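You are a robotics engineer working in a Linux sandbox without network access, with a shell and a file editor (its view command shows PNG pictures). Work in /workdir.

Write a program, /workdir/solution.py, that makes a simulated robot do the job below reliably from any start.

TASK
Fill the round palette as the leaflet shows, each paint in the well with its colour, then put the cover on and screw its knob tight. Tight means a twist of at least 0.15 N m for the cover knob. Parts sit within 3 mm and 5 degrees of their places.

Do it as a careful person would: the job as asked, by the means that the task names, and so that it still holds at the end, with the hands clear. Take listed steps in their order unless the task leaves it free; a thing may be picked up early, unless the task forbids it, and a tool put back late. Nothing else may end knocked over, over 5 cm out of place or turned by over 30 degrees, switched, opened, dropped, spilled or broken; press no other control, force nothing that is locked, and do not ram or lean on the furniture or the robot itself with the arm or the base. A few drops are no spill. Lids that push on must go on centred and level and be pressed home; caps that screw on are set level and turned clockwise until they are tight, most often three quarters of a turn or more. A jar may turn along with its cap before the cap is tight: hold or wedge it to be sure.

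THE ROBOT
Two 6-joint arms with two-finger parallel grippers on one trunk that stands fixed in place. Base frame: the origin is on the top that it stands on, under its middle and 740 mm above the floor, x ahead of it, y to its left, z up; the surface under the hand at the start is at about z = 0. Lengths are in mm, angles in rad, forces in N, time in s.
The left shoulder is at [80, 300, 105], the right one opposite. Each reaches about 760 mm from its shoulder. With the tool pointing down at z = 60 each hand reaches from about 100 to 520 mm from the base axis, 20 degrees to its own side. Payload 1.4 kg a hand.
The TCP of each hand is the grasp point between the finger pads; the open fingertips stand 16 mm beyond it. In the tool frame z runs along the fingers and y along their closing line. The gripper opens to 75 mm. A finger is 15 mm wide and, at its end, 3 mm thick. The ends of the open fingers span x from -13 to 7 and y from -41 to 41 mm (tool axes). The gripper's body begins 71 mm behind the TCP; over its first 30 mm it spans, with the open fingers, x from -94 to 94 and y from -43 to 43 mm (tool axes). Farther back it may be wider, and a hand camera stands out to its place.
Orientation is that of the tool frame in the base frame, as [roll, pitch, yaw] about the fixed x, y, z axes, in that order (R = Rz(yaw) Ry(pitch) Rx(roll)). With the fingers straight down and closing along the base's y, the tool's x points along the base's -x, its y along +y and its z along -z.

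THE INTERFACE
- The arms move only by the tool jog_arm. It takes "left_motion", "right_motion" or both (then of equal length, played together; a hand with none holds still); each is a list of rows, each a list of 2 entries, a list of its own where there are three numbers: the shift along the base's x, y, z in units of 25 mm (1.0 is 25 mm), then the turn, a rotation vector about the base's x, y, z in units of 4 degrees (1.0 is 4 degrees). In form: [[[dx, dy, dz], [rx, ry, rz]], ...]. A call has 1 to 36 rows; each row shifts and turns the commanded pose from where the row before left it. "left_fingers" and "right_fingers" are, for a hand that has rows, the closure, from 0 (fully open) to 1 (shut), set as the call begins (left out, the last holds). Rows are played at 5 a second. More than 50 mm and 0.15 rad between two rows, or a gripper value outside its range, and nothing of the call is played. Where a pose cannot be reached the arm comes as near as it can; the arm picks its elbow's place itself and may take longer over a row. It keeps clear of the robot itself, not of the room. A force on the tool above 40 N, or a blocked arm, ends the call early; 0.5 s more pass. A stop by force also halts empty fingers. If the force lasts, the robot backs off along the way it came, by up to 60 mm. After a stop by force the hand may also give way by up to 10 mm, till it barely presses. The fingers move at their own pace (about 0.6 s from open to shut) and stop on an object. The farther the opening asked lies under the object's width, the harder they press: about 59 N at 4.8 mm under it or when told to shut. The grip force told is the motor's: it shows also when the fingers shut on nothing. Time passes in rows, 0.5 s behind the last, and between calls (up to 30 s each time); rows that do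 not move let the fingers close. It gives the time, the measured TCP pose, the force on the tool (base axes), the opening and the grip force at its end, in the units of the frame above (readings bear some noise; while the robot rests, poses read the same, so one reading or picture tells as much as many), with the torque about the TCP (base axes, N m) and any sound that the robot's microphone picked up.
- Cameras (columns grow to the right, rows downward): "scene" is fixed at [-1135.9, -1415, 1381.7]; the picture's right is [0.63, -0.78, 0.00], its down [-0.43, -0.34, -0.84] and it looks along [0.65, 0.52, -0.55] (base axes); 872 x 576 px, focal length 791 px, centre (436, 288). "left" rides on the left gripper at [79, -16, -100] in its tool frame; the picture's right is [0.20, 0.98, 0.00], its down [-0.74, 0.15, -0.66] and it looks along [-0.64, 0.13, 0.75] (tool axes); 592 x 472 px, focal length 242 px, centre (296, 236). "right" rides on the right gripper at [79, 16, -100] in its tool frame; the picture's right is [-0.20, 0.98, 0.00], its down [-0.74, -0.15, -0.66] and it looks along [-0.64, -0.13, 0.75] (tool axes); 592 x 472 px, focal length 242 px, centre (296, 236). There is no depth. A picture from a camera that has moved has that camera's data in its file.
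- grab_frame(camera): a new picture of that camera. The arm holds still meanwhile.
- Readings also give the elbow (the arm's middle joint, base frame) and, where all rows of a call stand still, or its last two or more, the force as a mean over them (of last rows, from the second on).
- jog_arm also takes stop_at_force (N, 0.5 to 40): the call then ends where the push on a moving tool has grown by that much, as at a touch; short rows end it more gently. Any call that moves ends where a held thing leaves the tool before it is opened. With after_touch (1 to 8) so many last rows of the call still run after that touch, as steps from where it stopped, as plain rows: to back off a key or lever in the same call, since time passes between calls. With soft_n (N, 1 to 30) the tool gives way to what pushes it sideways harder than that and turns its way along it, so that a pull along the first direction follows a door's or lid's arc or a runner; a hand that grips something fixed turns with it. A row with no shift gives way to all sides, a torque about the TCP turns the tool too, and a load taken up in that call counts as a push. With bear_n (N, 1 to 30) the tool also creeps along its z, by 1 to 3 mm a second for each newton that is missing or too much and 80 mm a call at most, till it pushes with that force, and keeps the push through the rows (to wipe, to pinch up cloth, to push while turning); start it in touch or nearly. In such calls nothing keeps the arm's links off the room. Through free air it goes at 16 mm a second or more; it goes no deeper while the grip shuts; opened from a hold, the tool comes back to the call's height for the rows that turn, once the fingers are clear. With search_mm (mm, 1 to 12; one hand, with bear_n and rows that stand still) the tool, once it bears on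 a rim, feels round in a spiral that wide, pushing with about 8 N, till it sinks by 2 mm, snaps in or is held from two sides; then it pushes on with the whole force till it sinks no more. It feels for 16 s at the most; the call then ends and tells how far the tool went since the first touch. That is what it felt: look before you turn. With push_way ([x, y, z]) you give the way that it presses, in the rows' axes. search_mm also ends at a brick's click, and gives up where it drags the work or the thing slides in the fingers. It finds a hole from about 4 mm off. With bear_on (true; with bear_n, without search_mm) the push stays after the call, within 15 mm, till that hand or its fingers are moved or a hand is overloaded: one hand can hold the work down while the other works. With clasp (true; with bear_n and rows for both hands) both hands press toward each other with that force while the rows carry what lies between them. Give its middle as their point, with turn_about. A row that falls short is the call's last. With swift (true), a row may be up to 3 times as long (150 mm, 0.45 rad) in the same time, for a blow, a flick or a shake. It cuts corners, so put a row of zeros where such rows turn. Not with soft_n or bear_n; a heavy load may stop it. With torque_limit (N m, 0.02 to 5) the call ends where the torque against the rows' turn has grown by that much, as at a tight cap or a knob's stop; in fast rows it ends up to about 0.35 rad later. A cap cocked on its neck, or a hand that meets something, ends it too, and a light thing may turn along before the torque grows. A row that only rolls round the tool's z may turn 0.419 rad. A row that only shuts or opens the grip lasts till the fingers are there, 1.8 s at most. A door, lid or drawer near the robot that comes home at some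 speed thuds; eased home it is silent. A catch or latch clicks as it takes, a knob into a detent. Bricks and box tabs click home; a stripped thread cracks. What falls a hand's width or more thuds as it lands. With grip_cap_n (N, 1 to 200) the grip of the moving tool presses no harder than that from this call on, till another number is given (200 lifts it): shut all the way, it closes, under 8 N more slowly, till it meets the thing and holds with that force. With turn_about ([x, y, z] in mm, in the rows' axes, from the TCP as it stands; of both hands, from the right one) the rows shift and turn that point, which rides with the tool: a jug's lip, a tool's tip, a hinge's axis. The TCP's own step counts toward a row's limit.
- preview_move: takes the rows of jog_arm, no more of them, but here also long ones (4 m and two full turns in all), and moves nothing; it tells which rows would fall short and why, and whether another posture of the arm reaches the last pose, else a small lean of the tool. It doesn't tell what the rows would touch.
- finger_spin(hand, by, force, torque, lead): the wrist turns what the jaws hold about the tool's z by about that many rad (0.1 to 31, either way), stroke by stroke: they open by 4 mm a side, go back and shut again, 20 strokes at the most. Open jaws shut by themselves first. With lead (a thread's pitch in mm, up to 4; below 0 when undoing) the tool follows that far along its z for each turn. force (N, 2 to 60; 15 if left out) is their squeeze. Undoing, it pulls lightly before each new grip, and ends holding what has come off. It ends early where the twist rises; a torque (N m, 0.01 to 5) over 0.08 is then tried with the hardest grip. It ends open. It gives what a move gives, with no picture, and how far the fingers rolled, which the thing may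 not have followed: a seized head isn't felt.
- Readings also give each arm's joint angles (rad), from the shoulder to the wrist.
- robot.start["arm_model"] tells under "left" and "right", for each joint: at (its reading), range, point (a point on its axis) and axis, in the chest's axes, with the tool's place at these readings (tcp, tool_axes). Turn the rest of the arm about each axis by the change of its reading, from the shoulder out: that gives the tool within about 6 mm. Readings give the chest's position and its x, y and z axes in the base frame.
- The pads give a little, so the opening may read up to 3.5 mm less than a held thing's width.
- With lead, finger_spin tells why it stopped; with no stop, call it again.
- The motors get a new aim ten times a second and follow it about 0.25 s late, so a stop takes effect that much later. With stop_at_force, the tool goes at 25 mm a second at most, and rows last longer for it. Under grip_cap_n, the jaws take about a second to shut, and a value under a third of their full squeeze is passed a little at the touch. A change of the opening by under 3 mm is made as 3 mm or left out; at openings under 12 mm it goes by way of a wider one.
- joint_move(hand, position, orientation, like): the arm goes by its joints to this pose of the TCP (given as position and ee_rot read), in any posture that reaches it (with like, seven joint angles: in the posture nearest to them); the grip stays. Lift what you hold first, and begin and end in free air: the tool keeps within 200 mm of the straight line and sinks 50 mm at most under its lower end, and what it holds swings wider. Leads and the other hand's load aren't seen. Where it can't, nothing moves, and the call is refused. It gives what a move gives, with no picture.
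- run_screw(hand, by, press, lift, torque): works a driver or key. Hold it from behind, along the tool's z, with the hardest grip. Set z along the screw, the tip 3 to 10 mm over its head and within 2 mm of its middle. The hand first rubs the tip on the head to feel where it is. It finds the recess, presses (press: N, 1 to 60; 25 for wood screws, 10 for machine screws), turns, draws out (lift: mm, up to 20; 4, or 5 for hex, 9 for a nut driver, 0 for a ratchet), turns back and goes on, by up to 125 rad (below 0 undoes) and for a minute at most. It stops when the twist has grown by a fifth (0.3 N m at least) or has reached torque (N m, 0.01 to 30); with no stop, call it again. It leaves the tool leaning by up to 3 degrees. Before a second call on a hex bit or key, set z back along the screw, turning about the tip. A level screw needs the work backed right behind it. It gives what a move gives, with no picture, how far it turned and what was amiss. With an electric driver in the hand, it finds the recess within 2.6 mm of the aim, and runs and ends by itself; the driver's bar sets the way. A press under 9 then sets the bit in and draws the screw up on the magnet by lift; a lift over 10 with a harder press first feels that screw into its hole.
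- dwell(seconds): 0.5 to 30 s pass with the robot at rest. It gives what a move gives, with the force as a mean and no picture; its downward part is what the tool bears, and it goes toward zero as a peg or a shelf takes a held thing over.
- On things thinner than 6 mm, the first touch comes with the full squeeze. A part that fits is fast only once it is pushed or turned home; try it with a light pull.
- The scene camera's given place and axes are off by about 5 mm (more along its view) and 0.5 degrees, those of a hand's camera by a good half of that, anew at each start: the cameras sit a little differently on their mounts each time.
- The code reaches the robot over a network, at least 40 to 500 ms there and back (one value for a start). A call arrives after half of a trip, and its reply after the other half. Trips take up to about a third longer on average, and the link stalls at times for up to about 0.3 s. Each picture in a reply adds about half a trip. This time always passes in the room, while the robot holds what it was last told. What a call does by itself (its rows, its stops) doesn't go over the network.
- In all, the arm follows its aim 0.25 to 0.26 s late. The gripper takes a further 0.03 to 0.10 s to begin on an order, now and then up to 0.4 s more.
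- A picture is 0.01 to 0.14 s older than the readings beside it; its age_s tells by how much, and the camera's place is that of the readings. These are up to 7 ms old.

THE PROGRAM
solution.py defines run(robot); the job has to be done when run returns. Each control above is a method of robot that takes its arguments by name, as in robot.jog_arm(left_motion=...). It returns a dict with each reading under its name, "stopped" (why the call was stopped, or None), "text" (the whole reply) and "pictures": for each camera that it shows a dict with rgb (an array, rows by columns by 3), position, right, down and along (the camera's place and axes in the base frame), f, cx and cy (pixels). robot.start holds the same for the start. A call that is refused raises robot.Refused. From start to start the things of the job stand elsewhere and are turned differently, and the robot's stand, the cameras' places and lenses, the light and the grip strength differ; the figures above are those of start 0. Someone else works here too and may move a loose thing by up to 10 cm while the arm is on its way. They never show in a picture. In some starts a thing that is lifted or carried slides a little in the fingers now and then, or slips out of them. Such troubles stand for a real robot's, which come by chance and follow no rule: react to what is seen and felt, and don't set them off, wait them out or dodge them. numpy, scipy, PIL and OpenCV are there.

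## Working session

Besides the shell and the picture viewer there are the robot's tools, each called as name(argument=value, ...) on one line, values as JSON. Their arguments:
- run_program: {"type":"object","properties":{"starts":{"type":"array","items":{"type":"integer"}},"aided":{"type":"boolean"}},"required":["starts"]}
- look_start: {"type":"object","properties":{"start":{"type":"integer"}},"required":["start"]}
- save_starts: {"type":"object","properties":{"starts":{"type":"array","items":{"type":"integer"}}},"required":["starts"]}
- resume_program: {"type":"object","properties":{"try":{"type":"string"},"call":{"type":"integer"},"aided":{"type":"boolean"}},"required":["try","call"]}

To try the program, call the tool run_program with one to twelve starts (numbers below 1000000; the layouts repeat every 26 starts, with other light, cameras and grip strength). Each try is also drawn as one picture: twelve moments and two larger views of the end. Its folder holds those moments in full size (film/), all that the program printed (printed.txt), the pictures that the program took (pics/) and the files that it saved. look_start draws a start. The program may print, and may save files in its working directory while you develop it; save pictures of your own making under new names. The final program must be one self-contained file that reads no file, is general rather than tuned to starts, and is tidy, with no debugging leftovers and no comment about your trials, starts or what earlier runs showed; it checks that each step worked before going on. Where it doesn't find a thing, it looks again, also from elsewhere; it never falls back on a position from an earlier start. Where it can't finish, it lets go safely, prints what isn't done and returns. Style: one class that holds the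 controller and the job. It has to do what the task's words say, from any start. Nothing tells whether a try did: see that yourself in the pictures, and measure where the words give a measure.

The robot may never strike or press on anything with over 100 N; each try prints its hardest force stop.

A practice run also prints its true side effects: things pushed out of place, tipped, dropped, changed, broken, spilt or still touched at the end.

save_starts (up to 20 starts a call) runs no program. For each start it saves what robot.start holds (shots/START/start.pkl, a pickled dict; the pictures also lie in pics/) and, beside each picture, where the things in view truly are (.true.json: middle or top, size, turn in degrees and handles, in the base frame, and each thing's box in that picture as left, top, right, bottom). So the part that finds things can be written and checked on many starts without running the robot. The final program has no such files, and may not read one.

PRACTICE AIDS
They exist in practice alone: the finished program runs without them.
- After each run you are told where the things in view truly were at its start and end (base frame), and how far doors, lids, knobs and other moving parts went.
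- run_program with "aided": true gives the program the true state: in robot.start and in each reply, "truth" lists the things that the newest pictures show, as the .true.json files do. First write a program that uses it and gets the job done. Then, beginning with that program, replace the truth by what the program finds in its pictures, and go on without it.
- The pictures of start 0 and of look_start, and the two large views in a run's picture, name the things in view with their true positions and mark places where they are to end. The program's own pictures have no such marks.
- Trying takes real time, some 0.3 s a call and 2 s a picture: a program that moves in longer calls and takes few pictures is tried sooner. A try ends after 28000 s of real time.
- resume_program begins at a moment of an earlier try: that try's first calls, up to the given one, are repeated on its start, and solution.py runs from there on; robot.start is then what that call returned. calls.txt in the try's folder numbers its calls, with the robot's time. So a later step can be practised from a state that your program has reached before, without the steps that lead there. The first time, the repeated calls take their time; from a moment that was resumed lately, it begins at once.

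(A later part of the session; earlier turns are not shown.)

```bash
cd /workdir && cat src/f_job.py src/g_knob.py src/h_main.py
```

```text
    # ------------------------------------------------------------ fetching

    def missing(self, names):
        return [name for name in names if name not in self.known and name not in self.seated]

    def survey(self, wanted):
        """Look round the table until the wanted things are found, first with the nearer hand."""
        for nearer, (hand, *lookout) in itertools.product((True, False), LOOKOUTS):
            sides = ["left" if kind_of(name) in ("pan", "knob") and name not in self.lost else "right"
                     for name in self.missing(wanted)]
            if any((side == hand) == nearer for side in sides):
                self.take_turn(hand)
                with contextlib.suppress(OutOfReach):
                    self.travel(hand, self.lookout(hand, *lookout), None if self.arms[hand].held else OPEN_WIDTH)
                self.see_all(self.look(hand), self.missing(wanted))

    def find(self, name):
        self.survey([name])
        if self.missing([name]):
            raise Failure(f"{title_of(name)} is nowhere to be seen")

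    def grips(self, hand, name):
        """Whether the fingers are as far apart as that part is wide."""
        return abs(self.readings[hand + "_grip_width"] - WIDTH[kind_of(name)]) < 5

    def grasp(self, hand, name, hold):
        """Close a hand on a thing.  Gives its pose in the hand, or None if it lies somewhere else."""
        pose = self.known[name]
        self.take_turn(hand)
        self.tried.append(pose @ hold)
        self.travel(hand, raised(pose @ hold, HOVER), WIDTH[kind_of(name)] + SLACK)
        for height in (HOVER, 20, 0, 0, 0):
            if height < HOVER:
                self.settle(hand, raised(pose @ hold, height), 8 if height else 12)
            view = self.look(hand)
            if name == "palette":
                seen = self.see_palette(view)
            elif height == HOVER:
                seen = self.see_all(view, [name])[name]
            else:
                seen = self.see_part(view, name, trusted=True)
            if seen is None:
                del self.known[name]
            if seen is None or length((seen - pose)[:2, 3]) > 25:
                return None
            if self.known[name][2, 3] == 0:
                seen = upright(*seen[:3, 3], yaw_of(seen))
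            pose = seen if name in PANS else seen @ upright(0, 0, 0, yaw_of(inverse(seen) @ pose))
            error = difference(view.tool, pose @ hold)
            if height == 0 and length(error[3:5]) < 1.5 and abs(error[5]) < 1.0:
                break
        self.set_fingers(hand, 0)
        if not self.grips(hand, name):
            self.set_fingers(hand, WIDTH[kind_of(name)] + SLACK)
            raise Failure("the fingers did not close on it")
        return inverse(view.tool) @ pose

    def pick(self, name, hand, hold):
        """Take a part up, unless it turns out to lie somewhere else."""
        arm, grip = self.arms[hand], self.grasp(hand, name, hold)
        if grip is not None:
            arm.held, arm.grip = name, grip
            arm.grip[1, 3] = 0
            self.lift(hand, 30 if self.known[name][2, 3] == 0 else POST_Z - self.known[name][2, 3])
            self.check_load(self.look(hand))
            self.lost.discard(name)
            self.tried.clear()

    def slide_palette(self):
        """Draw the palette by its post to where the right hand reaches its empty seats."""
        hand, hold, shift = self.plan_slide()
        if self.grasp(hand, "palette", hold) is not None:
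            tool = self.tool_pose(hand)
            knots = [self.aim_at(hand, frame(part * shift) @ tool) for part in np.linspace(0, 1, 6)[1:]]
            self.play(hand, self.paced(hand, knots, 4))
            self.settle(hand, frame(shift) @ tool, 6)
            self.set_fingers(hand, WIDTH["palette"] + SLACK)
            self.lift(hand, 40)
            self.see_all(self.look(hand))
            self.tried.clear()

    def check_load(self, view):
        if not (self.grips(view.hand, self.arms[view.hand].held) and self.see_load(view)):
            raise Failure("it is no longer in the fingers")

    def release(self, hand, gap):
        arm = self.arms[hand]
        self.set_fingers(hand, WIDTH[kind_of(arm.held)] + 2 * gap)
        arm.held = None

    def set_down(self, hand):
        """Put the held part on a free spot where the right hand can take it."""
        arm = self.arms[hand]
        name = arm.held
        for _ in range(3):
            spot = self.free_spot(hand, name, inverse(arm.grip))
            if spot is None:
                break
            self.travel(hand, raised(spot @ inverse(arm.grip), 34))
            view = self.look(hand)
            self.see_all(view)
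            self.check_load(view)
            self.tried.append(spot @ inverse(arm.grip))
            if self.is_free(name, spot, inverse(arm.grip), 1):
                self.settle(hand, raised(spot @ inverse(arm.grip), 0.5), 6)
                self.release(hand, 8)
                self.known[name] = spot
                self.tried.clear()
                return self.lift(hand, 30)
        raise Failure("there is no free spot for it")

    def fetch(self, name):
        """Get a part into the right hand, held so that it can be fitted, unless it is in its seat."""
        right = self.arms["right"]
        for _ in range(20):
            holder = next((hand for hand in HANDS if self.arms[hand].held), None)
            self.find("palette")
            if name in self.seated or right.held == name and self.seat_for(name, inverse(right.grip)) is not None:
                return
            if holder:
                self.set_down(holder)
            elif name not in self.known:
                self.find(name)
            elif self.reaches_seat(name):
                self.pick(*self.plan_fetch(name))
            else:
                self.slide_palette()
        raise Failure("it could not be taken")

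    # ------------------------------------------------------------ fitting

    def over_seat(self, seat, z):
        """The tool pose that holds the right hand's part over a seat, with its foot at z."""
        return raised(self.known["palette"] @ seat, z - seat[2, 3]) @ inverse(self.arms["right"].grip)

    def sight(self):
        """Look at the palette and the held part.  Tells whether the palette is where it was."""
        view, before = self.look("right"), self.known["palette"]
        seen = self.see_palette(view)
        self.check_load(view)
        if seen is None:
            del self.known["palette"]
        return seen is not None and length((seen - before)[:2, 3]) < 10

    def approach(self, name):
        """Bring the held part to just above its seat.  Gives the seat."""
        for _ in range(4):
            self.find("palette")
            seat = self.seat_for(name, inverse(self.arms["right"].grip))
            if seat is None:
                raise Failure("its seat is out of reach")
            self.travel("right", self.over_seat(seat, clearing_z(name)))
            if self.sight():
                self.settle("right", self.over_seat(seat, MOUTH_Z[kind_of(name)] + 6), 10)
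                if self.sight():
                    return seat
                self.lift("right", clearing_z(name) - MOUTH_Z[kind_of(name)])
        raise Failure("the palette does not stay in its place")

    def load_z(self):
        return (self.tool_pose("right") @ self.arms["right"].grip)[2, 3]

    def shake_down(self, seat, z, width):
        """Lower the held part to z, shaking it so that it finds its way in."""
        end = self.aim_at("right", self.over_seat(seat, z))
        path = np.linspace(self.arms["right"].aim, end, max(round(self.load_z() - z), 2))
        widths = np.r_[np.full(len(path), width), np.linspace(width, 0.3, 6)]
        self.play("right", self.shaken(np.vstack([path, [end] * 6]), widths))

    def gauge_depth(self, z):
        """The held part rests with its foot at z: that tells how far it is from the camera."""
        arm, view = self.arms["right"], self.look("right")
        palette = self.see_palette(view)
        self.check_load(view)
        if palette is not None:
            part = view.tool @ arm.grip
            ray = carry(part, [0, 0, HEIGHT[kind_of(arm.held)]]) - view.pose[:3, 3]
            excess = (inverse(palette) @ part)[2, 3] - z
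            if abs(excess) < 7:
                arm.grip = inverse(view.tool) @ frame(-ray * excess / ray[2]) @ part

    def bounce(self, name, seat):
        """Gauge the held part where it sits up on the edge of its seat, and raise it again."""
        mouth = MOUTH_Z[kind_of(name)]
        self.gauge_depth(mouth - 0.5)
        self.lift("right", 16)
        self.settle("right", self.over_seat(seat, mouth + 6), 8)
        return seat if self.sight() else self.approach(name)

    def insert(self, name):
        """Lower the held part into its seat, feeling round for it if it sits up on the edge."""
        seat, mouth, sink = self.approach(name), MOUTH_Z[kind_of(name)], SINK[kind_of(name)]
        if name == "knob":
            beside = seat @ frame(7 * inverse(self.arms["right"].grip)[:3, 1])
            self.settle("right", self.over_seat(beside, mouth + 6), 4)
            self.shake_down(beside, mouth - 6, 1.2)
            seat = self.bounce(name, seat)
        for attempt, offset in enumerate(np.vstack([np.zeros((2, 3)), 1.6 * spokes(6)])):
            aim = seat @ frame(offset + ([-0.6, 0, 0] if name in PANS else 0))
            self.shake_down(aim, mouth - sink - 3, 2.3 if attempt else 1.6)
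            if self.load_z() < mouth - 0.5 - 0.45 * sink:
                return seat
            seat = self.bounce(name, seat)
        raise Failure("it does not go into its seat")

    def fit_part(self, name):
        """Put a part into its place and check that it sits there.  The knob stays in the fingers."""
        self.fetch(name)
        if name in self.seated:
            return
        seat = self.insert(name)
        if name == "knob":
            self.arms["right"].held = None
            return self.take_as_seated(name)
        if name == "cover":
            self.shake_down(seat, RIM_Z - 3, 1.2)
        self.release("right", 4)
        self.take_as_lost(name)
        for _ in range(2):
            self.lift("right", 30)
            self.see_all(self.look("right"))
            if name in self.seated:
                return
        raise Failure("it does not sit in its seat")

    # ------------------------------------------------------------ screwing the knob

    def at_knob(self, z, yaw):
        """The tool pose that grips the knob on the post, with its foot at z."""
        return upright(*self.known["palette"][:2, 3], z, yaw) @ hold_of("knob", 0)

    def stroke_yaws(self, z):
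        """The yaws through which the right hand can turn the knob, in clockwise order."""
        x, y = self.known["palette"][:2, 3] - self.arms["right"].base[:2]
        yaws = np.arctan2(y, x) + np.arange(105, -106, -5) * DEG
        yaws = [yaw for yaw in yaws if self.can_work("right", self.at_knob(z, yaw), 4)]
        if len(yaws) < 6:
            raise Failure("the post is out of reach")
        return yaws

    def twist(self, angle, pace, push=0.0, **options):
        """Turn the hand clockwise about the post, following the thread.  Tells whether it got there."""
        x, y = self.known["palette"][:2, 3]
        tool = upright(-x, -y, -push) @ self.tool_pose("right")
        turns = np.linspace(0, angle, int(angle / pace) + 2)[1:]
        path = [self.aim_at("right", upright(x, y, -PITCH * turn / (2 * np.pi), -turn) @ tool)
                for turn in turns]
        try:
            self.play("right", path, **options)
        except Failure:
            return False
        return True

    def takes_twist(self, friction):
        """Whether the gripped knob stands a twist without turning on."""
        for angle in (0.06, 0.08, 0.1):
            self.twist(angle, 0.02)
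            if self.readings["right_moment"][2] > friction + TWIST:
                return True
        return False

    def knob_z(self, z):
        """Look how high the knob's foot is on the post; it is expected near z."""
        view = self.look("right")
        palette = self.see_palette(view)
        z = None if palette is None else self.see_knob(view, palette, z)
        if z is None:
            self.seated.remove("knob")
            self.take_as_lost("knob")
            raise Failure("it is not on the post")
        return z

    def go_back(self, z, yaws):
        """Let go of the knob, and turn the hand back round it to the first of these yaws."""
        self.set_fingers("right", WIDTH["knob"] + 14)
        now = yaws[-1] + wrapped(yaw_of(self.tool_pose("right") @ TOOL_DOWN) - yaws[-1] - 2) + 2
        knots = [self.aim_at("right", self.at_knob(z + 1, yaw)) for yaw in np.linspace(now, yaws[0], 16)]
        self.play("right", self.paced("right", knots, 25))
        self.settle("right", self.at_knob(z, yaws[0]), 6)

    def screw_knob(self):
        """Turn the knob on the post, stroke by stroke, until it is down and tight."""
        down, z, drags, turned = seat_of("knob")[2, 3], POST_Z - SINK["knob"], [], 0.0
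        if not self.grips("right", "knob"):
            self.take_turn("right")
            self.travel("right", raised(self.at_knob(z, self.stroke_yaws(z)[0]), HOVER), WIDTH["knob"] + 14)
            z = self.knob_z((z + down) / 2)
        while turned < 70:
            yaws, start, tight = self.stroke_yaws(z), yaw_of(self.tool_pose("right") @ TOOL_DOWN), False
            middle = yaws[len(yaws) // 2]
            angle = max(wrapped(start - middle) + middle - yaws[-1], 0.5)
            if self.grips("right", "knob"):
                if self.twist(angle, 0.125 if z > down + 1.5 else 0.07, 2.0, torque_limit=TWIST):
                    drags.append(self.readings["right_moment"][2])
                else:
                    tight = self.takes_twist(np.clip(np.median(drags or [0.1]), 0, 0.2))
            turned += angle
            self.go_back(z, yaws)
            z = self.knob_z(z)
            if tight and z < down + 1.2:
                return
            self.set_fingers("right", 0)
        raise Failure("it does not come tight")

    # ------------------------------------------------------------ the job

    def begin(self):
        for hand in HANDS:
            picture = self.readings["pictures"][hand]
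            self.see_fingers(self.new_view(hand, picture))
            self.see_all(self.new_view(hand, picture), THINGS)
        self.survey(THINGS)

    def recover(self):
        """After a mishap: get the working hand into free air, and see what has become of its load."""
        hand = self.working
        arm = self.arms[hand]
        self.readings = self.robot.dwell(seconds=1.0)
        if arm.held and not self.grips(hand, arm.held):
            self.take_as_lost(arm.held)
            arm.held = None
        self.draw_up(hand)
        self.see_all(self.look(hand), self.lost)

    def draw_up(self, hand):
        """Raise a hand clear of all things, letting go of what it can't take along."""
        if not self.arms[hand].held:
            self.set_fingers(hand, min(self.readings[hand + "_grip_width"] + 12, OPEN_WIDTH))
        self.lift(hand, max(110 - self.tool_pose(hand)[2, 3], 10))
        if not self.arms[hand].held:
            self.set_fingers(hand, OPEN_WIDTH)

    def do(self, name):
        """Fit one part, beginning again after each mishap."""
        for attempt in range(5):
            try:
                if attempt:
                    self.recover()
                self.fit_part(name)
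                if name == "knob":
                    self.screw_knob()
                return
            except (Failure, self.robot.Refused) as failure:
                reason = failure
                print(f"{title_of(name)}: {reason}")
        raise Failure(reason)

    def leave(self):
        """Put down what is still held, and draw both hands back."""
        for hand in HANDS:
            try:
                if self.arms[hand].held:
                    self.set_down(hand)
                self.draw_up(hand)
                self.travel(hand, self.lookout(hand, *REST))
            except (Failure, self.robot.Refused) as failure:
                print(f"the {hand} hand can't draw back: {failure}")

    def run(self):
        undone = list(PARTS)
        try:
            self.begin()
            while undone:
                self.do(undone[0])
                undone.pop(0)
        except (Failure, self.robot.Refused) as failure:
            print(f"Not done: {', '.join(map(title_of, undone))} ({failure}).")
        else:
            print("The palette is filled, its cover is on and the knob is tight.")
        self.leave()
```

```bash
cd /workdir && cat src/c_see.py
```

```text
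    # ------------------------------------------------------------ seeing

    def look(self, hand):
        """A new picture of a hand's camera, ready for fitting."""
        return self.new_view(hand, self.robot.grab_frame(camera=hand)["pictures"][hand])

    def new_view(self, hand, picture):
        rgb = np.asarray(picture["rgb"], np.float32)
        view = SimpleNamespace(
            hand=hand, joints=self.read_joints(hand), focal=picture["f"], channels={},
            centre=np.array([picture["cx"], picture["cy"]]), width=self.readings[hand + "_grip_width"])
        self.pose_view(view)
        view.clear = self.unhidden(view, np.ones(rgb.shape[:2], np.uint8),
                                   [carry(view.tool, hull) for hull in gripper_hulls(view.width)])
        arm = self.arms[hand]
        self.drift(hand, length(view.joints - arm.looked_from))
        arm.looked_from = view.joints
        body = [(x, y, z) for x, z in ((-14, -105), (-14, -115), (-6, -80)) for y in range(-15, 16)]
        pixels = np.minimum(project(view, carry(view.tool, body)), np.array(rgb.shape[1::-1]) - 6)
        arm.greys.append(sample(cv2.blur(rgb, (9, 9)), pixels).mean(0))
        arm.levels.append(np.median(rgb[view.clear > 0, 1]))
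        grey = np.sum(arm.greys, 0)
        view.rgb = rgb * (grey[1] / grey * 100 / np.median(arm.levels)).astype(np.float32)
        view.hsv = cv2.cvtColor(cv2.GaussianBlur(view.rgb, (0, 0), 1.0), cv2.COLOR_RGB2HSV)
        return view

    def pose_view(self, view):
        view.tool = self.chain(view.hand, view.joints + self.joint_errors(view.hand, view.joints))[0]
        view.pose = view.tool @ self.mount_of(view.hand)

    @staticmethod
    def unhidden(view, clear, hulls):
        """A copy of the mask clear without what lies behind these hulls, or at the border."""
        clear = clear.copy()
        for hull in hulls:
            if ((hull - view.pose[:3, 3]) @ view.pose[:3, 2]).min() > 5:
                corners = cv2.convexHull(np.round(project(view, hull)).astype(np.int32))
                cv2.fillConvexPoly(clear, corners, 0)
                cv2.polylines(clear, [corners], True, 0, 5)
        cv2.rectangle(clear, (0, 0), (clear.shape[1] - 1, clear.shape[0] - 1), 0, 7)
        return clear

    @staticmethod
    def channel(view, name):
        """The grey picture in which a thing's outline shows best, and its blurred gradient."""
        key = name if name in PANS else "dark" if name in ("knob", "fingers") else "white"
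        if key not in view.channels:
            if key in PANS:
                tint = np.array(PAINTS[key][3], np.float32)
                image = view.rgb @ unit(tint.mean() - tint).astype(np.float32)
            else:
                image = 2 * view.rgb.mean(2) if key == "dark" else view.rgb[..., 1:].mean(2)
            soft = cv2.GaussianBlur(image, (0, 0), 1.1)
            gradient = np.stack(np.gradient(soft)[::-1], -1)
            view.channels[key] = cv2.GaussianBlur(image, (0, 0), 0.6), gradient
        return view.channels[key]

    def edge_pixels(self, view, name, edges, shifts=np.zeros(3)):
        """Pixels of placed edges, their normals towards the bright side, and which of them show."""
        places = edges[:, 0] + shifts
        pixels = project(view, places)
        along = unit(project(view, places + 0.2 * edges[:, 1]) - pixels)
        normals = np.stack([-along[..., 1], along[..., 0]], -1)
        bright = project(view, places + 0.2 * edges[:, 2]) - pixels
        bright += 1e-6 * sample(self.channel(view, name)[1], pixels)
        normals *= np.sign((bright * normals).sum(-1, keepdims=True))
        return pixels, normals, ((view.pose[:3, 3] - places) * edges[:, 3]).sum(-1) >= 0

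    def match(self, view, name, outline, pose, shifts, clear):
        """For each shift of pose, how well the outline lies on edges of the picture (0 to 1)."""
        edges = placed(pose, outline[::1 + len(outline) // 70])
        pixels, normals, shows = self.edge_pixels(view, name, edges, shifts[:, None])
        shows &= sample(clear, pixels) > 0
        gradient = sample(self.channel(view, name)[1], pixels)
        strength = (gradient * normals).sum(-1) / (length(gradient) + 2.0)
        return (strength * shows).sum(1) / (shows.sum(1) + 0.15 * len(edges))

    def best_match(self, view, name, outline, poses, shifts, clear):
        scores = np.array([self.match(view, name, outline, pose, shifts, clear) for pose in poses])
        which, shift = np.unravel_index(scores.argmax(), scores.shape)
        return frame(shifts[shift]) @ poses[which]

    @staticmethod
    def find_edges(image, pixels, normals, reach, least):
        """How far along each normal the steepest rise lies, and whether it is at least so steep."""
        steps = np.arange(-reach - 1, reach + 1.01, 0.25)
        spots = pixels[:, None] + normals[:, None] * steps[:, None] - 0.5
        along = (normals[:, ::-1] * [-1, 1])[:, None]
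        profile = sum(cv2.remap(image, (spots + side * along).astype(np.float32), None, cv2.INTER_CUBIC,
                                borderMode=cv2.BORDER_REPLICATE) for side in (-1, 0, 1)) / 3
        rise = profile[:, 4:] - profile[:, :-4]
        peak = rise[:, 1:-1].argmax(1) + 1
        before, top, after = (rise[np.arange(len(peak)), peak + i] for i in (-1, 0, 1))
        offsets = steps[peak + 2] + 0.125 * np.clip(
            (before - after) / np.minimum(before - 2 * top + after, -1e-6), -2, 2)
        return offsets, (top > least) & (np.abs(offsets) < reach)

    def fit(self, view, name, outline, pose, prior, clear, reaches=(4, 3, 2, 1.5, 1.5)):
        """Fit an outline to the picture, starting from pose.  prior is a pose and its covariance."""
        image, stiffness = self.channel(view, name)[0], np.linalg.inv(prior[1])
        for reach in reaches:
            edges = placed(pose, outline)
            pixels, normals, shows = self.edge_pixels(view, name, edges)
            used = shows & (sample(clear, pixels) > 0)
            if used.sum() < 12:
                return None
            places, pixels, normals = edges[used, 0], pixels[used], normals[used]
            offsets, sharp = self.find_edges(image, pixels, normals, reach,
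                                             0.8 + 0.02 * sample(view.hsv[..., 2], pixels))
            by_shift = np.stack([((project(view, places + 0.05 * axis) - pixels) * normals).sum(1)
                                 for axis in np.eye(3)], 1) / 0.05
            rows = np.hstack([np.cross(places - pose[:3, 3], by_shift), by_shift])
            step, errors = np.zeros(6), offsets
            for scale in np.array([0.7, 0.4, 0.25, 0.25]) * reach:
                weights = sharp / (1 + (errors / scale) ** 2) ** 2 / 0.4 ** 2
                information = rows.T @ (rows * weights[:, None]) + stiffness
                step = np.linalg.solve(information, rows.T @ (weights * offsets)
                                       + stiffness @ difference(prior[0], pose))
                errors = offsets - rows @ step
            pose = nudged(pose, step)
        ray = np.r_[0, 0, 0, pose[:3, 3] - view.pose[:3, 3]] * (0.001 if name == "palette" else 0.006)
        tilt = 0.001 if name == "palette" else 0.006
        covariance = 2 * np.linalg.inv(information) + np.outer(ray, ray) + np.diag([tilt, tilt, 0.001, 0.1, 0.1, 0.1]) ** 2
        return SimpleNamespace(pose=pose, covariance=covariance, count=used.sum(),
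                               shown=used.sum() / shows.sum(),
                               quality=(sharp & (np.abs(errors) < 0.7)).mean())

    def table_prior(self, view, pose):
        """What is known beforehand of a thing that stands level near pose."""
        states = self.arms[view.hand].states
        by_arm = self.sensitivity(view.hand, view.joints, pose[:3, 3])
        doubt = by_arm @ self.covariance[states, states] @ by_arm.T
        return pose, 2 * doubt + np.diag([0.025, 0.025, 0.3, 10, 10, 2.5]) ** 2

    def see_fingers(self, view):
        """Learn from the sight of the wide open fingers how the camera sits on the hand."""
        outline, everywhere = OUTLINES["fingers"], np.ones_like(view.clear)
        shifts = np.concatenate([grid(8, 1) + [0, 0, depth] for depth in (-4, 0, 4)]) @ view.pose[:3, :3].T
        guess = self.best_match(view, "fingers", outline, [view.tool], shifts, everywhere)
        prior = view.tool, np.diag([0.002] * 3 + [4] * 3) ** 2
        fit = self.fit(view, "fingers", outline, guess, prior, everywhere, (3, 2, 1.5))
        if fit and fit.quality > 0.8:
            states = self.arms[view.hand].states
            rows = np.zeros((3, len(self.state)))
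            rows[:, states.start + 10:states.stop] = -self.sensitivity(
                view.hand, view.joints, view.tool[:3, 3])[3:, 10:]
            self.learn(rows, (fit.pose - view.tool)[:3, 3], fit.covariance[3:, 3:] + np.eye(3) * 0.3 ** 2)

    def palette_mask(self, view, palette, names):
        """Where the palette is hidden neither by the named parts nor by the hand and its load."""
        arm = self.arms[view.hand]
        hulls = [carry(palette, HULLS["palette"])]
        hulls += [carry(palette @ seat_of(name), HULLS[kind_of(name)]) for name in names]
        if arm.held:
            hulls.append(carry(view.tool @ arm.grip, HULLS[kind_of(arm.held)]))
        return self.unhidden(view, view.clear, hulls)

    def palette_guess(self, view):
        """The palette's pose from its dabs of colour, or None."""
        dabs, pixels, spots = [], [], []
        for colour, bearing in PANS.items():
            _, _, stats, centres = cv2.connectedComponentsWithStats(
                paint_mask(view.hsv, colour).astype(np.uint8) & view.clear)
            for size, pixel in zip(stats[1:, 4], centres[1:] + 0.5):
                spot, right, below = cast(view, pixel + [[0, 0], [1, 0], [0, 1]], RIM_Z)
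                area = size * length(np.cross(right - spot, below - spot))
                if size < 8 or area < 30 or area > (2500 if colour in self.seated else 550):
                    continue
                radius, z = (DAB_RADII[1], RIM_Z) if area < 130 else (DAB_RADII[0], FLOOR_Z)
                if area >= 130 and colour in self.seated:
                    z += HEIGHT["pan"]
                dabs.append([radius * np.cos(bearing * DEG), radius * np.sin(bearing * DEG), z])
                pixels.append(pixel)
                spots.append(cast(view, pixel, z))
        dabs, pixels, spots = np.array(dabs), np.array(pixels), np.array(spots)
        pose, agreed = None, np.zeros(len(dabs), bool)
        for i, j in itertools.combinations(range(len(dabs)), 2):
            model, seen = (dabs[i] - dabs[j])[:2], (spots[i] - spots[j])[:2]
            if length(model) > 50 and abs(length(seen) / length(model) - 1) < 0.12:
                turn = upright(0, 0, 0, np.arctan2(seen[1], seen[0]) - np.arctan2(model[1], model[0]))
                guess = frame((spots[i] - carry(turn, dabs[i])) * [1, 1, 0]) @ turn
                near = length(carry(guess, dabs) - spots) < 9
                if near.sum() > max(agreed.sum(), 3):
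                    pose, agreed = guess, near
        if pose is None:
            return None
        start, doubt = self.table_prior(view, pose)
        for scale in (8, 4, 2, 1.5, 1.5):
            now = project(view, carry(pose, dabs[agreed]))
            rows = np.stack([(project(view, carry(nudged(pose, 1e-3 * axis), dabs[agreed])) - now).ravel()
                             for axis in np.eye(6)], 1) / 1e-3
            errors = pixels[agreed] - now
            weights = np.repeat(1 / (1 + (length(errors) / scale) ** 2), 2)
            stiffness = np.linalg.inv(doubt)
            pose = nudged(pose, np.linalg.solve(
                rows.T @ (rows * weights[:, None]) + stiffness,
                rows.T @ (weights * errors.ravel()) + stiffness @ difference(start, pose)))
        return pose

    def see_palette(self, view):
        """The palette's pose in this view, or None."""
        outline, fits = OUTLINES["palette"], []
        for guess in (self.palette_guess(view), self.known.get("palette")):
            if guess is None:
                continue
            clear = self.palette_mask(view, guess, self.seated)
            guess = self.best_match(view, "palette", outline, [guess], grid(4.5, 1.5), clear)
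            level = upright(*guess[:2, 3], 0, yaw_of(guess))
            fit = self.fit(view, "palette", outline, guess, self.table_prior(view, level), clear)
            if fit and fit.count > 60 and fit.quality > 0.55:
                fits.append(fit)
                if fit.quality > 0.7:
                    break
        if not fits:
            return None
        fit = max(fits, key=lambda found: found.quality)
        pose = self.absorb(view, "palette", fit)
        if pose is not None:
            yaw, x, y = self.state[self.states_of("palette")]
            self.known["palette"] = upright(x, y, 0, yaw)
        self.last_fit = fit
        return pose

    def guesses(self, view, name, z=0.0):
        """Upright poses at the level z at which the picture may show a part, the likeliest first."""
        kind, top = kind_of(name), z + HEIGHT[kind_of(name)]
        outline, found = OUTLINES[kind], []
        if kind == "pan":
            _, _, stats, centres = cv2.connectedComponentsWithStats(
                paint_mask(view.hsv, name).astype(np.uint8) & view.clear)
            for size, pixel in zip(stats[1:, 4], centres[1:] + 0.5):
                spot, right, below = cast(view, pixel + [[0, 0], [1, 0], [0, 1]], top)
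                area = size * length(np.cross(right - spot, below - spot))
                if size > 100 and 600 < area < 3200 and length(spot - view.pose[:3, 3]) < 430:
                    poses = [upright(*spot[:2], z, yaw) for yaw in np.arange(0, 360, 6) * DEG]
                    found.append(self.best_match(view, name, outline, poses,
                                                 grid(6 if area > 1400 else 12, 2), view.clear))
            return found
        shifts = grid(330, 1) + view.tool[:3, 3] * [1, 1, 0]
        pixels = project(view, shifts + [0, 0, top])
        hsv, shown = sample(view.hsv, pixels), sample(view.clear, pixels) > 0
        wood = wood_mask(hsv) & shown
        around = cv2.blur(np.float32(wood).reshape(661, 661), (61, 61)).ravel()
        dark = hsv[:, 2] < {"pot": 150, "cover": 85, "knob": 60}[kind]
        shifts = shifts[dark & shown & ~wood & (self.gaps(name, shifts) < 15 if z else around > 0.25)] + [0, 0, z]
        middle = outline[length(outline[:, 0]) < 50]
        scores = self.match(view, name, middle[::3], np.eye(4), shifts, view.clear)
        while len(found) < 8 and len(scores) and scores.max() > 0.2:
            best = shifts[scores.argmax()]
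            found.append(frame(best))
            scores[length(shifts - best) < 12] = 0
        return found

    def looks_like(self, view, name, pose):
        """Whether the colours at this pose are those of the named part."""
        kind = kind_of(name)

        def colours(points, image=view.hsv):
            pixels = project(view, carry(pose, points + [0, 0, HEIGHT[kind]]))
            return sample(image, pixels[sample(view.clear, pixels) > 0])

        inside = colours(np.concatenate([radius * spokes(16) for radius in (6.5, 8, 9.5)]))
        if len(inside) < 10:
            return False
        _, saturation, value = np.median(inside, 0)
        if kind == "pan":
            return paint_mask(colours(grid(14, 2)), name).mean() > 0.4
        if kind == "knob":
            return value < 75 and saturation < 0.3
        if kind == "cover":
            return value > 50 and saturation < 0.2 and colours(spokes(8) * 2)[:, 2].sum() < 8 * 0.7 * value
        return self.paint_in_pot(view, pose) == name

    @staticmethod
    def paint_in_pot(view, pose):
        """The paint in a pot at this pose, told by its shade against the white rim beside it; or None."""
        out = spokes(32)
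        pixels = np.float32([project(view, carry(pose, radius * out + [0, 0, HEIGHT["pot"]]))
                             for radius in (9.5, 12.75, 16)])
        shown = sample(view.clear, pixels).all(0)
        far = (out @ carry(inverse(pose), view.pose[:3, 3]) < 0)[shown]
        paint, rim, outside = cv2.remap(view.rgb, pixels - 0.5, None, cv2.INTER_LINEAR)[:, shown] + 1
        if shown.sum() < 8 or (rim[far, 2] > 1.15 * outside[far, 2]).sum() < 0.5 * far.sum():
            return None
        shade, redness = np.median(paint[:, 1] / rim[:, 1]), np.median(1 - paint[:, 2] / paint[:, 0])
        if shade > 0.8:
            return None
        return "brown" if redness > 0.2 else "black" if shade < 0.42 else "grey"

    def on_wood(self, view, name, pose):
        """Whether there is bare table round a part, as there is not round its print on the leaflet."""
        reach = 41 if name in PANS else 16
        pixels = project(view, carry(pose, np.concatenate([(reach + gap) * spokes(32) for gap in (8, 22)])))
        hsv = sample(view.hsv, pixels[sample(view.clear, pixels) > 0])
        return wood_mask(hsv).sum() > 0.35 * len(hsv) + 2

    def see_part(self, view, name, search=True, trusted=False):
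        """The pose of a part that stands on the table, or None.

        Without search, it is only looked for near its known place; if trusted, it is taken to be
        the same part there even though its colours are lost in the hand's shade."""
        outline = OUTLINES[kind_of(name)]

        def starts():
            if name in self.known and self.known[name][2, 3] == 0:
                yield self.best_match(view, name, outline, [self.known[name]], grid(14, 1), view.clear)
            if search:
                yield from self.guesses(view, name)

        for guess in starts():
            fit = self.fit(view, name, outline, guess, self.table_prior(view, guess), view.clear)
            if not fit or fit.shown < 0.55 or fit.quality < 0.7:
                continue
            off = length((fit.pose - self.known[name])[:2, 3]) if name in self.known else np.inf
            if not (trusted and off < 8 or self.looks_like(view, name, fit.pose)):
                continue
            plain = fit.quality > (0.88 if name in POTS else 0.78) and self.on_wood(view, name, fit.pose)
            steep = unit(view.pose[:3, 3] - fit.pose[:3, 3])[2] > 0.47
            pose = self.absorb(view, name, fit) if steep and (off < 20 or plain) else None
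            if pose is not None:
                self.known[name] = upright(*pose[:2, 3], 0, yaw_of(pose))
                self.last_fit = fit
                return pose
        return self.see_stray(view, name, trusted) if name in self.lost else None

    def see_stray(self, view, name, trusted):
        """The pose of a part that has fallen onto something and lies there, perhaps askew; or None."""
        outline, top, camera = OUTLINES[kind_of(name)], HEIGHT[kind_of(name)], view.pose[:3, 3]
        leans = np.vstack([np.zeros(3), *(spokes(8) * angle * DEG for angle in (12, 24))])
        highest = 50 if name == "knob" else 60

        def starts():
            if name in self.known:
                yield self.best_match(view, name, outline, [self.known[name]], grid(10, 1), view.clear), 0.06, 2
            for guess in self.guesses(view, name, RIM_Z):
                middle = carry(guess, [0, 0, top])
                ray = (middle - camera) / (middle - camera)[2]
                poses = [frame(middle + rise * ray, lean) @ upright(0, 0, -top, yaw_of(guess))
                         for rise in range(-16, 25, 8) for lean in leans]
                yield self.best_match(view, name, outline, poses, grid(4.5, 1.5), view.clear), 0.15, 6

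        for guess, turn, rise in starts():
            prior = guess, np.diag([turn, turn, 0.3, 10, 10, rise]) ** 2
            fit = self.fit(view, name, outline, guess, prior, view.clear, (6, 4, 3, 2, 1.5, 1.5))
            if not fit or fit.shown < 0.55 or fit.quality < 0.75 or not 1 < fit.pose[2, 3] < highest:
                continue
            same = trusted and name in self.known and length((fit.pose - self.known[name])[:3, 3]) < 8
            if self.gaps(name, fit.pose[:3, 3] * [1, 1, 0]) < RADIUS[kind_of(name)] and (
                    same or self.looks_like(view, name, fit.pose) and not self.hides_ring(view, fit.pose, top)):
                self.last_fit = fit
                self.known[name] = fit.pose
                return fit.pose
        return None

    def hides_ring(self, view, pose, top):
        """Whether what seems a part's top is rather one of the palette's rings, or a pot in it."""
        if "palette" not in self.known:
            return False
        rings = [carry(self.known["palette"] @ seat_of(pot), [0, 0, HEIGHT["pot"] if pot in self.seated else 9])
                 for pot in POTS]
        return length(project(view, np.array(rings)) - project(view, carry(pose, [0, 0, top]))).min() < 6

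    def see_leaflet(self, view):
        """Add to the map of the bare table, and place the leaflet in the gap that it leaves there."""
        pixels = project(view, TABLE)
        weights = sample(view.clear, pixels) * unit(view.pose[:3, 3] - TABLE)[..., 2] ** 4
        self.bare += weights * np.where(wood_mask(sample(view.hsv, pixels)), 3, -1)
        x, y = np.abs(np.mgrid[-10:11, -50:51] * 5.0 - [[[22.5]], [[0]]])
        inside = (x < 25) & (y < LEAFLET_WIDTH / 2)
        pattern = np.where(inside, -1.0, x < 50) * np.where(y > LEAFLET_WIDTH / 2 - 40, 3, 1)
        scores = cv2.filter2D(np.tanh(self.bare * 50), -1, pattern, borderType=cv2.BORDER_CONSTANT)
        scores[TABLE[..., 0] < 300] = 0
        self.leaflet = TABLE.reshape(-1, 3)[scores.argmax()] - [8, 0, 0] if scores.max() > 600 else None

    def see_all(self, view, sought=()):
        """Bring the known places up to date, and search the whole picture for the things sought.

        Gives the poses of the loose parts as this view shows them."""
        palette, due = self.see_palette(view), self.due()
        if palette is not None and due in self.lost and self.is_seated(view, due, palette):
            self.take_as_seated(due)
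        loads = [arm.held for arm in self.arms.values()]
        seen = {name: self.see_part(view, name, name in sought or name in PANS)
                for name in PARTS if name not in self.seated and name not in loads}
        self.see_leaflet(view)
        return seen

    def see_load(self, view):
        """Find how the held part lies in the fingers.  Tells whether it was seen there."""
        arm = self.arms[view.hand]
        name, outline, expected = arm.held, HELD_OUTLINES[kind_of(arm.held)], view.tool @ arm.grip
        axes, clear = np.kron(np.eye(2), view.tool[:3, :3]), view.clear
        if name in POTS and expected[2, 3] < POST_Z - 30 and "palette" in self.known:
            post = cylinder(5, expected[2, 3] + HEIGHT["pot"], POST_Z)
            clear = self.unhidden(view, clear, [carry(self.known["palette"], post)])

        def fitted(guess, spread):
            prior = expected, axes @ np.diag(spread) ** 2 @ axes.T
            return self.fit(view, name, outline, guess, prior, clear, (2.5, 2, 1.5, 1.5))

        fit = fitted(expected, [0.005, 0.004, 0.03, 1.5, 0.7, 0.1])
        quality = fit.quality if fit and length((fit.pose - expected)[:3, 3]) < 1.8 else 0
        if quality < 0.55:
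            turns = itertools.product((-10, -5, 0, 5, 10) if name in PANS else (0,), range(-30, 31, 5))
            poses = [nudged(expected, axes @ [sway * DEG, tilt * DEG, 0, 0, 0, 0]) for sway, tilt in turns]
            shifts = grid(12, 1)[:, [0, 2, 1]] @ view.tool[:3, :3].T
            slid = fitted(self.best_match(view, name, outline, poses, shifts, clear),
                          [0.05, 0.1, 0.03, 4, 0.7, 3])
            if slid and slid.quality > max(quality + 0.2, 0.6):
                fit = slid
                self.slid = True
        self.last_fit = fit
        if not fit or fit.quality < 0.4:
            return False
        arm.grip = inverse(view.tool) @ fit.pose
        return True

    def is_seated(self, view, name, palette):
        """Whether a part sits in its seat, level and right down; the knob, whether it is on the post."""
        if length((view.pose - palette)[:3, 3]) > 330:
            return False
        if name == "knob":
            return self.see_knob(view, palette, POST_Z - 8) is not None
        seat = palette @ seat_of(name)
        prior = seat, np.diag([0.03, 0.03, 0.03, 1.5, 1.5, 1.5]) ** 2
        clear = self.palette_mask(view, palette, []) if name in POTS else view.clear
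        fit = self.fit(view, name, OUTLINES[kind_of(name)], seat, prior, clear)
        self.last_fit = fit
        if not fit or fit.quality < (0.5 if name == "cover" else 0.7):
            return False
        error, ray = difference(fit.pose, seat), unit(view.pose[:3, 3] - seat[:3, 3])
        self.last_error = error
        return length(np.cross(error[3:], ray)) < 2.2 and -7 < error[3:] @ ray < 4 and length(error[:2]) < 3 * DEG

    def see_knob(self, view, palette, z):
        """How high the knob's foot is on the post, looking near z; None if it isn't there."""
        outline, shifts = OUTLINES["knob"], np.outer(np.arange(-6, 6, 0.5), [0, 0, 1])
        guess = self.best_match(view, "knob", outline, [raised(palette, z)], shifts, view.clear)
        prior = guess, np.diag([0.003, 0.003, 0.01, 0.2, 0.2, 3]) ** 2
        fit = self.fit(view, "knob", outline, guess, prior, view.clear)
        self.last_fit = fit
        return (inverse(palette) @ fit.pose)[2, 3] if fit and fit.quality > 0.45 else None
```

```bash
cd /workdir && cat src/z_dev.py src/z_full.py devlib.py dev13.py dev43.py dev45.py dev33.py; ls runs; cat src/z_exp8.py
```

```text
import pickle, time
np.set_printoptions(suppress=True, linewidth=170, precision=2)
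def tname(n): return {'palette':'round palette','cover':'palette cover','knob':'cover knob'}.get(n) or f"{n} paint {kind_of(n)}"
class Spy:
    def __init__(s, robot):
        s.robot, s.start, s.Refused, s.n, s.truth, s.log = robot, robot.start, robot.Refused, 0, {}, []
    def __getattr__(s, name):
        def call(**kw):
            s.n += 1; r = getattr(s.robot, name)(**kw)
            for t in r.get('truth') or []: s.truth[t['name']] = t
            s.log.append((s.n, name, kw, {k: v for k, v in r.items() if k != 'pictures'}))
            return r
        return call
def show(p): return 'None' if p is None else f"{p[:3,3]} yaw {yaw_of(p)/DEG:.1f} lean {lean_of(p)/DEG:.1f}"
def showd(d): return f"rot {d[:3]/DEG} pos {d[3:]}"
class Dev(PaletteJob):
    views = []; lines = []; last_error = None; last_fit = None; events = []
    def note(s, *a): s.lines.append(' '.join([f"[{s.robot.n} t={s.readings['time']:.0f}]"] + [str(x) for x in a]))
    def event(s, *a): s.note('!!', *a); s.events.append(s.lines[-1])
    def true(s, n):
        t = s.robot.truth.get(tname(n)); return t and (t['centre'], t['yaw'], t['tilt'])
    def q(s): return 'q %.2f' % (s.last_fit.quality if s.last_fit else -1)
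    def see_load(s, view):
        before = s.arms[view.hand].grip; s.slid = False; ok = super().see_load(view); a = s.arms[view.hand]
        (s.event if s.slid or not ok else s.note)('load', a.held, ok, showd(difference(a.grip, before)), s.q(), 'w', view.width, 'SLID' if s.slid else '', s.true(a.held))
        return ok
    def plan_fetch(s, due):
        t = time.time(); name, *r = super().plan_fetch(due)
        (s.note if name == due else s.event)('plan', name, r[0], show(r[1] @ TOOL_DOWN), 'at', show(s.known[name]), '%.1fs' % (time.time() - t), 'lw %.0f room %.0f' % (s.leeway(r[0], s.known[name] @ r[1]), s.room(name, s.known[name] @ r[1]))); return name, *r
    def settle(s, hand, tool, rows=14):
        try: super().settle(hand, tool, rows)
        finally: s.note('settle', showd(difference(s.tool_pose(hand), tool)))
    def shake_down(s, seat, z, width):
        super().shake_down(seat, z, width); s.note('shaken to %.1f z %.1f' % (z, s.load_z()), s.readings['right_contact_force'])
    def gauge_depth(s, z):
        g = s.arms['right'].grip; super().gauge_depth(z); s.event('gauge', s.arms['right'].held, showd(difference(s.arms['right'].grip, g)), s.true(s.arms['right'].held))
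    def is_seated(s, view, name, palette):
        ok = super().is_seated(view, name, palette); (s.note if ok else s.event)('seated', name, ok, s.q(), s.last_error, s.true(name)); return ok
    def see_stray(s, view, name, trusted):
        p = super().see_stray(view, name, trusted); s.event('stray', name, show(p), s.q(), s.true(name)); return p
    def plan_slide(s):
        r = super().plan_slide(); s.event('slide', r[0], r[2], show(s.known['palette'])); return r
    def see_knob(s, view, palette, z):
        z = super().see_knob(view, palette, z); s.note('knob z', z, s.q(), s.true('knob'), s.true('palette')); return z
    def twist(s, angle, pace, push=0.0, **o):
        ok = super().twist(angle, pace, push, **o); s.note('twist %.2f' % angle, ok, s.readings['right_moment'], s.readings['right_contact_force'], s.readings['right_gripper_force']); return ok
    def takes_twist(s, friction):
        ok = super().takes_twist(friction); s.event('takes twist', ok, 'friction', friction, 'read', s.readings['right_moment'][2]); return ok
    def play(s, hand, path, opening=None, **o):
        try: super().play(hand, path, opening, **o)
        except Failure as e:
            if 'torque_limit' not in o: s.event('play', hand, str(e)[:150], s.readings[hand + '_position'], s.readings[hand + '_grip_width'])
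            raise
    def survey(s, wanted):
        if s.missing(wanted): s.note('survey', s.missing(wanted))
        super().survey(wanted)
    def recover(s):
        name = s.due() or 'knob'; s.event('recover', name, s.true(name)); super().recover(); s.event('recovered', show(s.known.get(name)), s.true(name))
    def do(s, name):
        if s.CP: s.checkpoint(name)
        return super().do(name)
    CP = True
    def look(s, hand):
        v = super().look(hand)
        s.views.append(dict(n=s.robot.n, hand=hand, readings={k: x for k, x in s.readings.items() if k != 'pictures'}, state=s.state.copy(), cov=s.covariance.astype(np.float32), known=dict(s.known), seated=list(s.seated), lost=set(s.lost), leaflet=s.leaflet, held=s.arms[hand].held, grip=s.arms[hand].grip))
        return v
    def dump(s):
        pickle.dump((s.robot.start, s.robot.log, s.views), open('log.pkl', 'wb'))
        open('notes.txt', 'w').write('\n'.join(s.lines) + '\n')
    def checkpoint(s, tag):
        pickle.dump({k: v for k, v in s.__dict__.items() if k not in ('robot', 'views', 'last_fit')}, open(f'cp_{tag}.pkl', 'wb'))
        s.note('checkpoint', tag)
def resumed(robot, path):
    J = Dev.__new__(Dev); J.__dict__.update(pickle.load(open(path, 'rb'))); J.robot = Spy(robot); J.robot.start = None
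    return J
def run(robot):
    J = Dev(Spy(robot))
    try:
        J.run()
    finally:
        J.dump()
import pickle,json,importlib,numpy as np,cv2
from core import *
import core
np.set_printoptions(suppress=True,linewidth=170,precision=2)
class Fake:
    def __init__(s,st): s.start=st
def tname(n): return {'palette':'round palette','cover':'palette cover','knob':'cover knob'}.get(n) or f"{n} paint {kind_of(n)}"
def truth(T,n):
    for t in T:
        if t['name']==tname(n): return upright(*t['centre'][:2],t['foot_top_z'][0],(t['yaw']+(90 if n=='palette' else 0))*DEG)
def draw(view,items,mask=None,scale=2):
    im=np.clip(view.rgb*1.2,0,255).astype(np.uint8)
    if mask is not None: im[mask==0,2]=120
    im=cv2.resize(im,None,fx=scale,fy=scale,interpolation=cv2.INTER_CUBIC)
    for outline,pose in items:
        px,n,sh=PaletteJob.edge_pixels(PaletteJob,view,'pot',placed(pose,outline))
        for p in px[sh]:
            if np.abs(p).max()<2000: cv2.circle(im,tuple(int(v) for v in p*scale),1,(0,255,0),-1)
    return np.ascontiguousarray(im[::-1,::-1,::-1])
import glob,os
from PIL import Image
def load_run(d):
    st,log,views=pickle.load(open(d+'/log.pkl','rb'))
    files=[f for f in sorted(glob.glob(d+'/pics/*.png'),key=lambda f:int(os.path.basename(f).split('_')[0])) if 'scene' not in f and not os.path.basename(f).startswith('000_')]
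    for v,f in zip(views,files): v['file']=f
    J=PaletteJob(Fake(st))
    for h in HANDS: J.see_fingers(J.new_view(h,st['pictures'][h]))
    return J,log,views[:len(files)]
def get_view(J,v,restore=True):
    h=v['hand']; J.readings=v['readings']; J.arms[h].held=v['held']; J.arms[h].grip=v['grip']; J.seated=list(v["seated"]); J.lost=set(v.get("lost",())); J.leaflet=v.get("leaflet"); J.arms[h].looked_from=J.read_joints(h)
    if restore: J.state=v['state'].copy(); J.covariance=v['cov'].astype(float); J.known=dict(v['known'])
    pic=dict(J.robot.start['pictures'][h]); pic['rgb']=np.array(Image.open(v['file']).convert('RGB'))
    return J.new_view(h,pic)
def crop(view,items,at,scale=4,size=460,mask=None):
    im=draw(view,items,mask,scale); c=(np.array([592,472])-project(view,at))*scale
    return cv2.getRectSubPix(im,(size,size),tuple(c))
def sheet(ims,cols,out='tmp/a.png'):
    ims=list(ims)+[ims[0]*0]*(-len(ims)%cols)
    cv2.imwrite(out,np.vstack([np.hstack(ims[i:i+cols]) for i in range(0,len(ims),cols)]))
def show(p): return 'None' if p is None else f"{p[:3,3]} yaw {yaw_of(p)/DEG:.1f} lean {lean_of(p)/DEG:.1f}"
def load_resumed(base,d):
    J,_,_=load_run(base)
    st,log,vs=pickle.load(open(d+'/log.pkl','rb'))
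    files=[f for f in sorted(glob.glob(d+'/pics/*.png'),key=lambda f:int(os.path.basename(f).split('_')[0])) if 'scene' not in f and not os.path.basename(f).startswith('000_')]
    for v,f in zip(vs,files[-len(vs):]): v['file']=f
    return J,log,vs
import sys,time
from devlib import *
from dev32 import things
class F(Fake):
    def preview_move(s,**k): return {}
for s in [int(a) for a in sys.argv[1:]] or range(26):
    J=PaletteJob(F(pickle.load(open(f'shots/{s}/start.pkl','rb')))); T=things(s); J.take_turn=lambda h:None
    for n in THINGS:
        p=truth(T.values(),n)
        if p is not None: J.known[n]=p
    if 'palette leaflet' in T: J.leaflet=np.r_[np.array(T['palette leaflet']['centre'][:2])-[104,0],0]
    out=[]; t=time.time()
    for n in PARTS:
        if n not in J.known: continue
        try:
            m,h,hold=J.plan_fetch(n); assert m==n,m; tool=J.known[n]@hold; J.route(h,raised(tool,36)); po=J.posture_of(h,tool)/DEG
            lw,rm=J.leeway(h,tool),J.room(n,tool)
            if lw<30 or rm<12 or (lean_of(hold@TOOL_DOWN)>25*DEG): out.append(f"{n}:{h[0]} lw{lw:.0f} room{rm:.0f} p{po[3]:.0f} s{po[4]:.0f} r{po[5]:.0f}")
        except (Failure,AssertionError) as e: out.append(f'{n} FAIL {e}')
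        J.seated.append(n); del J.known[n]
    print(s,'%.0fs'%(time.time()-t),' | '.join(out),flush=True)
import sys,time
from devlib import *
from dev32 import things
s=int(sys.argv[1]); name=sys.argv[2]
class F(Fake):
    def preview_move(s,**k): return {}
J=PaletteJob(F(pickle.load(open(f'shots/{s}/start.pkl','rb')))); T=things(s); J.take_turn=lambda h:None
for n in THINGS:
    p=truth(T.values(),n)
    if p is not None: J.known[n]=p; print(n,show(p))
if 'palette leaflet' in T: J.leaflet=np.r_[np.array(T['palette leaflet']['centre'][:2])-[104,0],0]
for n in PARTS[:PARTS.index(name)]: J.seated.append(n); J.known.pop(n,None)
slants=list(itertools.product(range(-40,41,8),(0,-6,6,-12,12) if name in PANS else (0,)))
for hand in HANDS:
    W=sorted(J.holds(hand,name,J.known[name],slants),key=lambda w:w[0]); print(hand,len(W))
    for c,h,hold in W[:5]: print('  %.0f'%c,J.posture_of(hand,J.known[name]@hold)*[57.3,1,1,57.3,57.3,57.3],'lw %.0f room %.0f'%(J.leeway(hand,J.known[name]@hold),J.room(name,J.known[name]@hold)),show(J.free_spot(hand,name,hold)))
import sys,pickle,numpy as np,re
d,lo,hi=sys.argv[1],int(sys.argv[2]),int(sys.argv[3])
st,log,views=pickle.load(open('runs/'+d+'/log.pkl','rb'))
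for n,name,kw,r in log:
    if lo<=n<=hi and name in('preview_move','jog_arm'):
        h='left' if 'left_motion' in kw else 'right'
        t=' / '.join(l for l in r['text'].split('\n') if 'short' in l or 'reach' in l)
        print(n,name[:4],h,len(kw[h+'_motion']),np.round(r.get(h+'_joint angles',0),2),t[:int(sys.argv[4]) if len(sys.argv)>4 else 300])
import sys
from devlib import *
d='runs/'+sys.argv[1]; lo,hi=int(sys.argv[2]),int(sys.argv[3])
J,log,views=load_run(d); ims=[]
for v in views:
    if lo<=v['n']<=hi:
        im=np.array(Image.open(v['file']).convert('RGB'))[::-1,::-1,::-1].copy()
        cv2.putText(im,f"{v['n']} {v['hand']}",(5,20),0,.7,(0,255,255),2); ims.append(im)
cols=3 if len(ims)<=9 else 4
if len(ims)>9: ims=[cv2.resize(i,None,fx=.7,fy=.7,interpolation=cv2.INTER_AREA) for i in ims]
sheet(ims,cols)
for n,name,kw,r in log:
    if lo<=n<=hi and name=='jog_arm':
        h='left' if 'left_motion' in kw else 'right'
        print(n,h,len(kw[h+'_motion']),r[h+'_position'],r[h+'_contact_force'],np.round(r[h+'_joint angles'],2),r['stopped'], [l for l in r['text'].split('\n') if 'reach' in l or 'short' in l])
003_start0
004_start0
005_start1
005_start13
005_start20
005_start4
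006_start13
006_start4
007_start0
008_start0
009_start0
010_start0
011_start0
012_start0
013_start0
014_start1
014_start13
014_start4
014_start8
015_start13
015_start4
015_start5
015_start8
016_start0
017_start31
017_start34
017_start37
017_start39
017_start40
017_start41
017_start43
017_start49
018_start28
018_start29
018_start31
018_start32
018_start33
018_start34
018_start35
018_start36
018_start39
018_start40
018_start43
018_start49
import re
def run(robot):
    J = Dev(Spy(robot)); out = []
    for h in HANDS:
        J.state[J.arms[h].states] = 0
    J.known['palette'] = upright(340, -200)
    for h in HANDS:
        J.travel(h, J.lookout(h, 0, 260, 190, 0, 0), 49)
    def ray(h, postures):
        poses = [J.chain(h, J.arms[h].aim)[0]] + [J.tool_of(h, p) for p in postures]
        rows = [[(s[3:] / 25).tolist(), (s[:3] / (4 * DEG)).tolist()] for s in (difference(b, a) for a, b in zip(poses, poses[1:]))]
        try:
            r = robot.preview_move(**{h + '_motion': rows}).get(f'{h} hand would fall short')
        except robot.Refused as e:
            r = 'refused ' + str(e)
        out.append((h, np.array(postures), r))
    def height(z, pitch, roll, sway=0):
        return z - J.tool_of('right', [0, 200, 0, pitch, sway, roll])[2, 3]
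    t = time.time()
    for z, pitch, roll in itertools.product((20, 55, 90, 135), (-20, 0, 12, 24, 36), (-112, -84, -56, -28, 0, 28, 56, 84, 112)):
        p, r = pitch * DEG, roll * DEG
        ray('right', [[0, rad, height(z, p, r), p, 0, r] for rad in np.linspace(270 + 2 * pitch, 60 + 2 * pitch, 36)])
    for z, sway, roll in itertools.product((20, 90), (-20, 20), (-112, -56, 0, 56, 112)):
        s, r = sway * DEG, roll * DEG
        ray('right', [[0, rad, height(z, 0, r, s), 0, s, r] for rad in np.linspace(270, 60, 36)])
    for z, pitch, roll in itertools.product((20, 90), (0, 24), (-112, -56, 0, 56, 112)):
        p, r = pitch * DEG, roll * DEG
        ray('left', [[0, rad, height(z, p, r), p, 0, r] for rad in np.linspace(270 + 2 * pitch, 60 + 2 * pitch, 36)])
    for h, z, rad, roll in itertools.product(HANDS, (20, 70, 140), (190, 250, 320), (-112, -56, 0, 56, 112)):
        side = 1 if h == 'right' else -1
        ray(h, [[side * sw * DEG, rad, height(z, 0, roll * DEG), 0, 0, roll * DEG] for sw in np.linspace(45, 145, 36)])
    pickle.dump(out, open('rays.pkl', 'wb'))
    print(len(out), time.time() - t)
```

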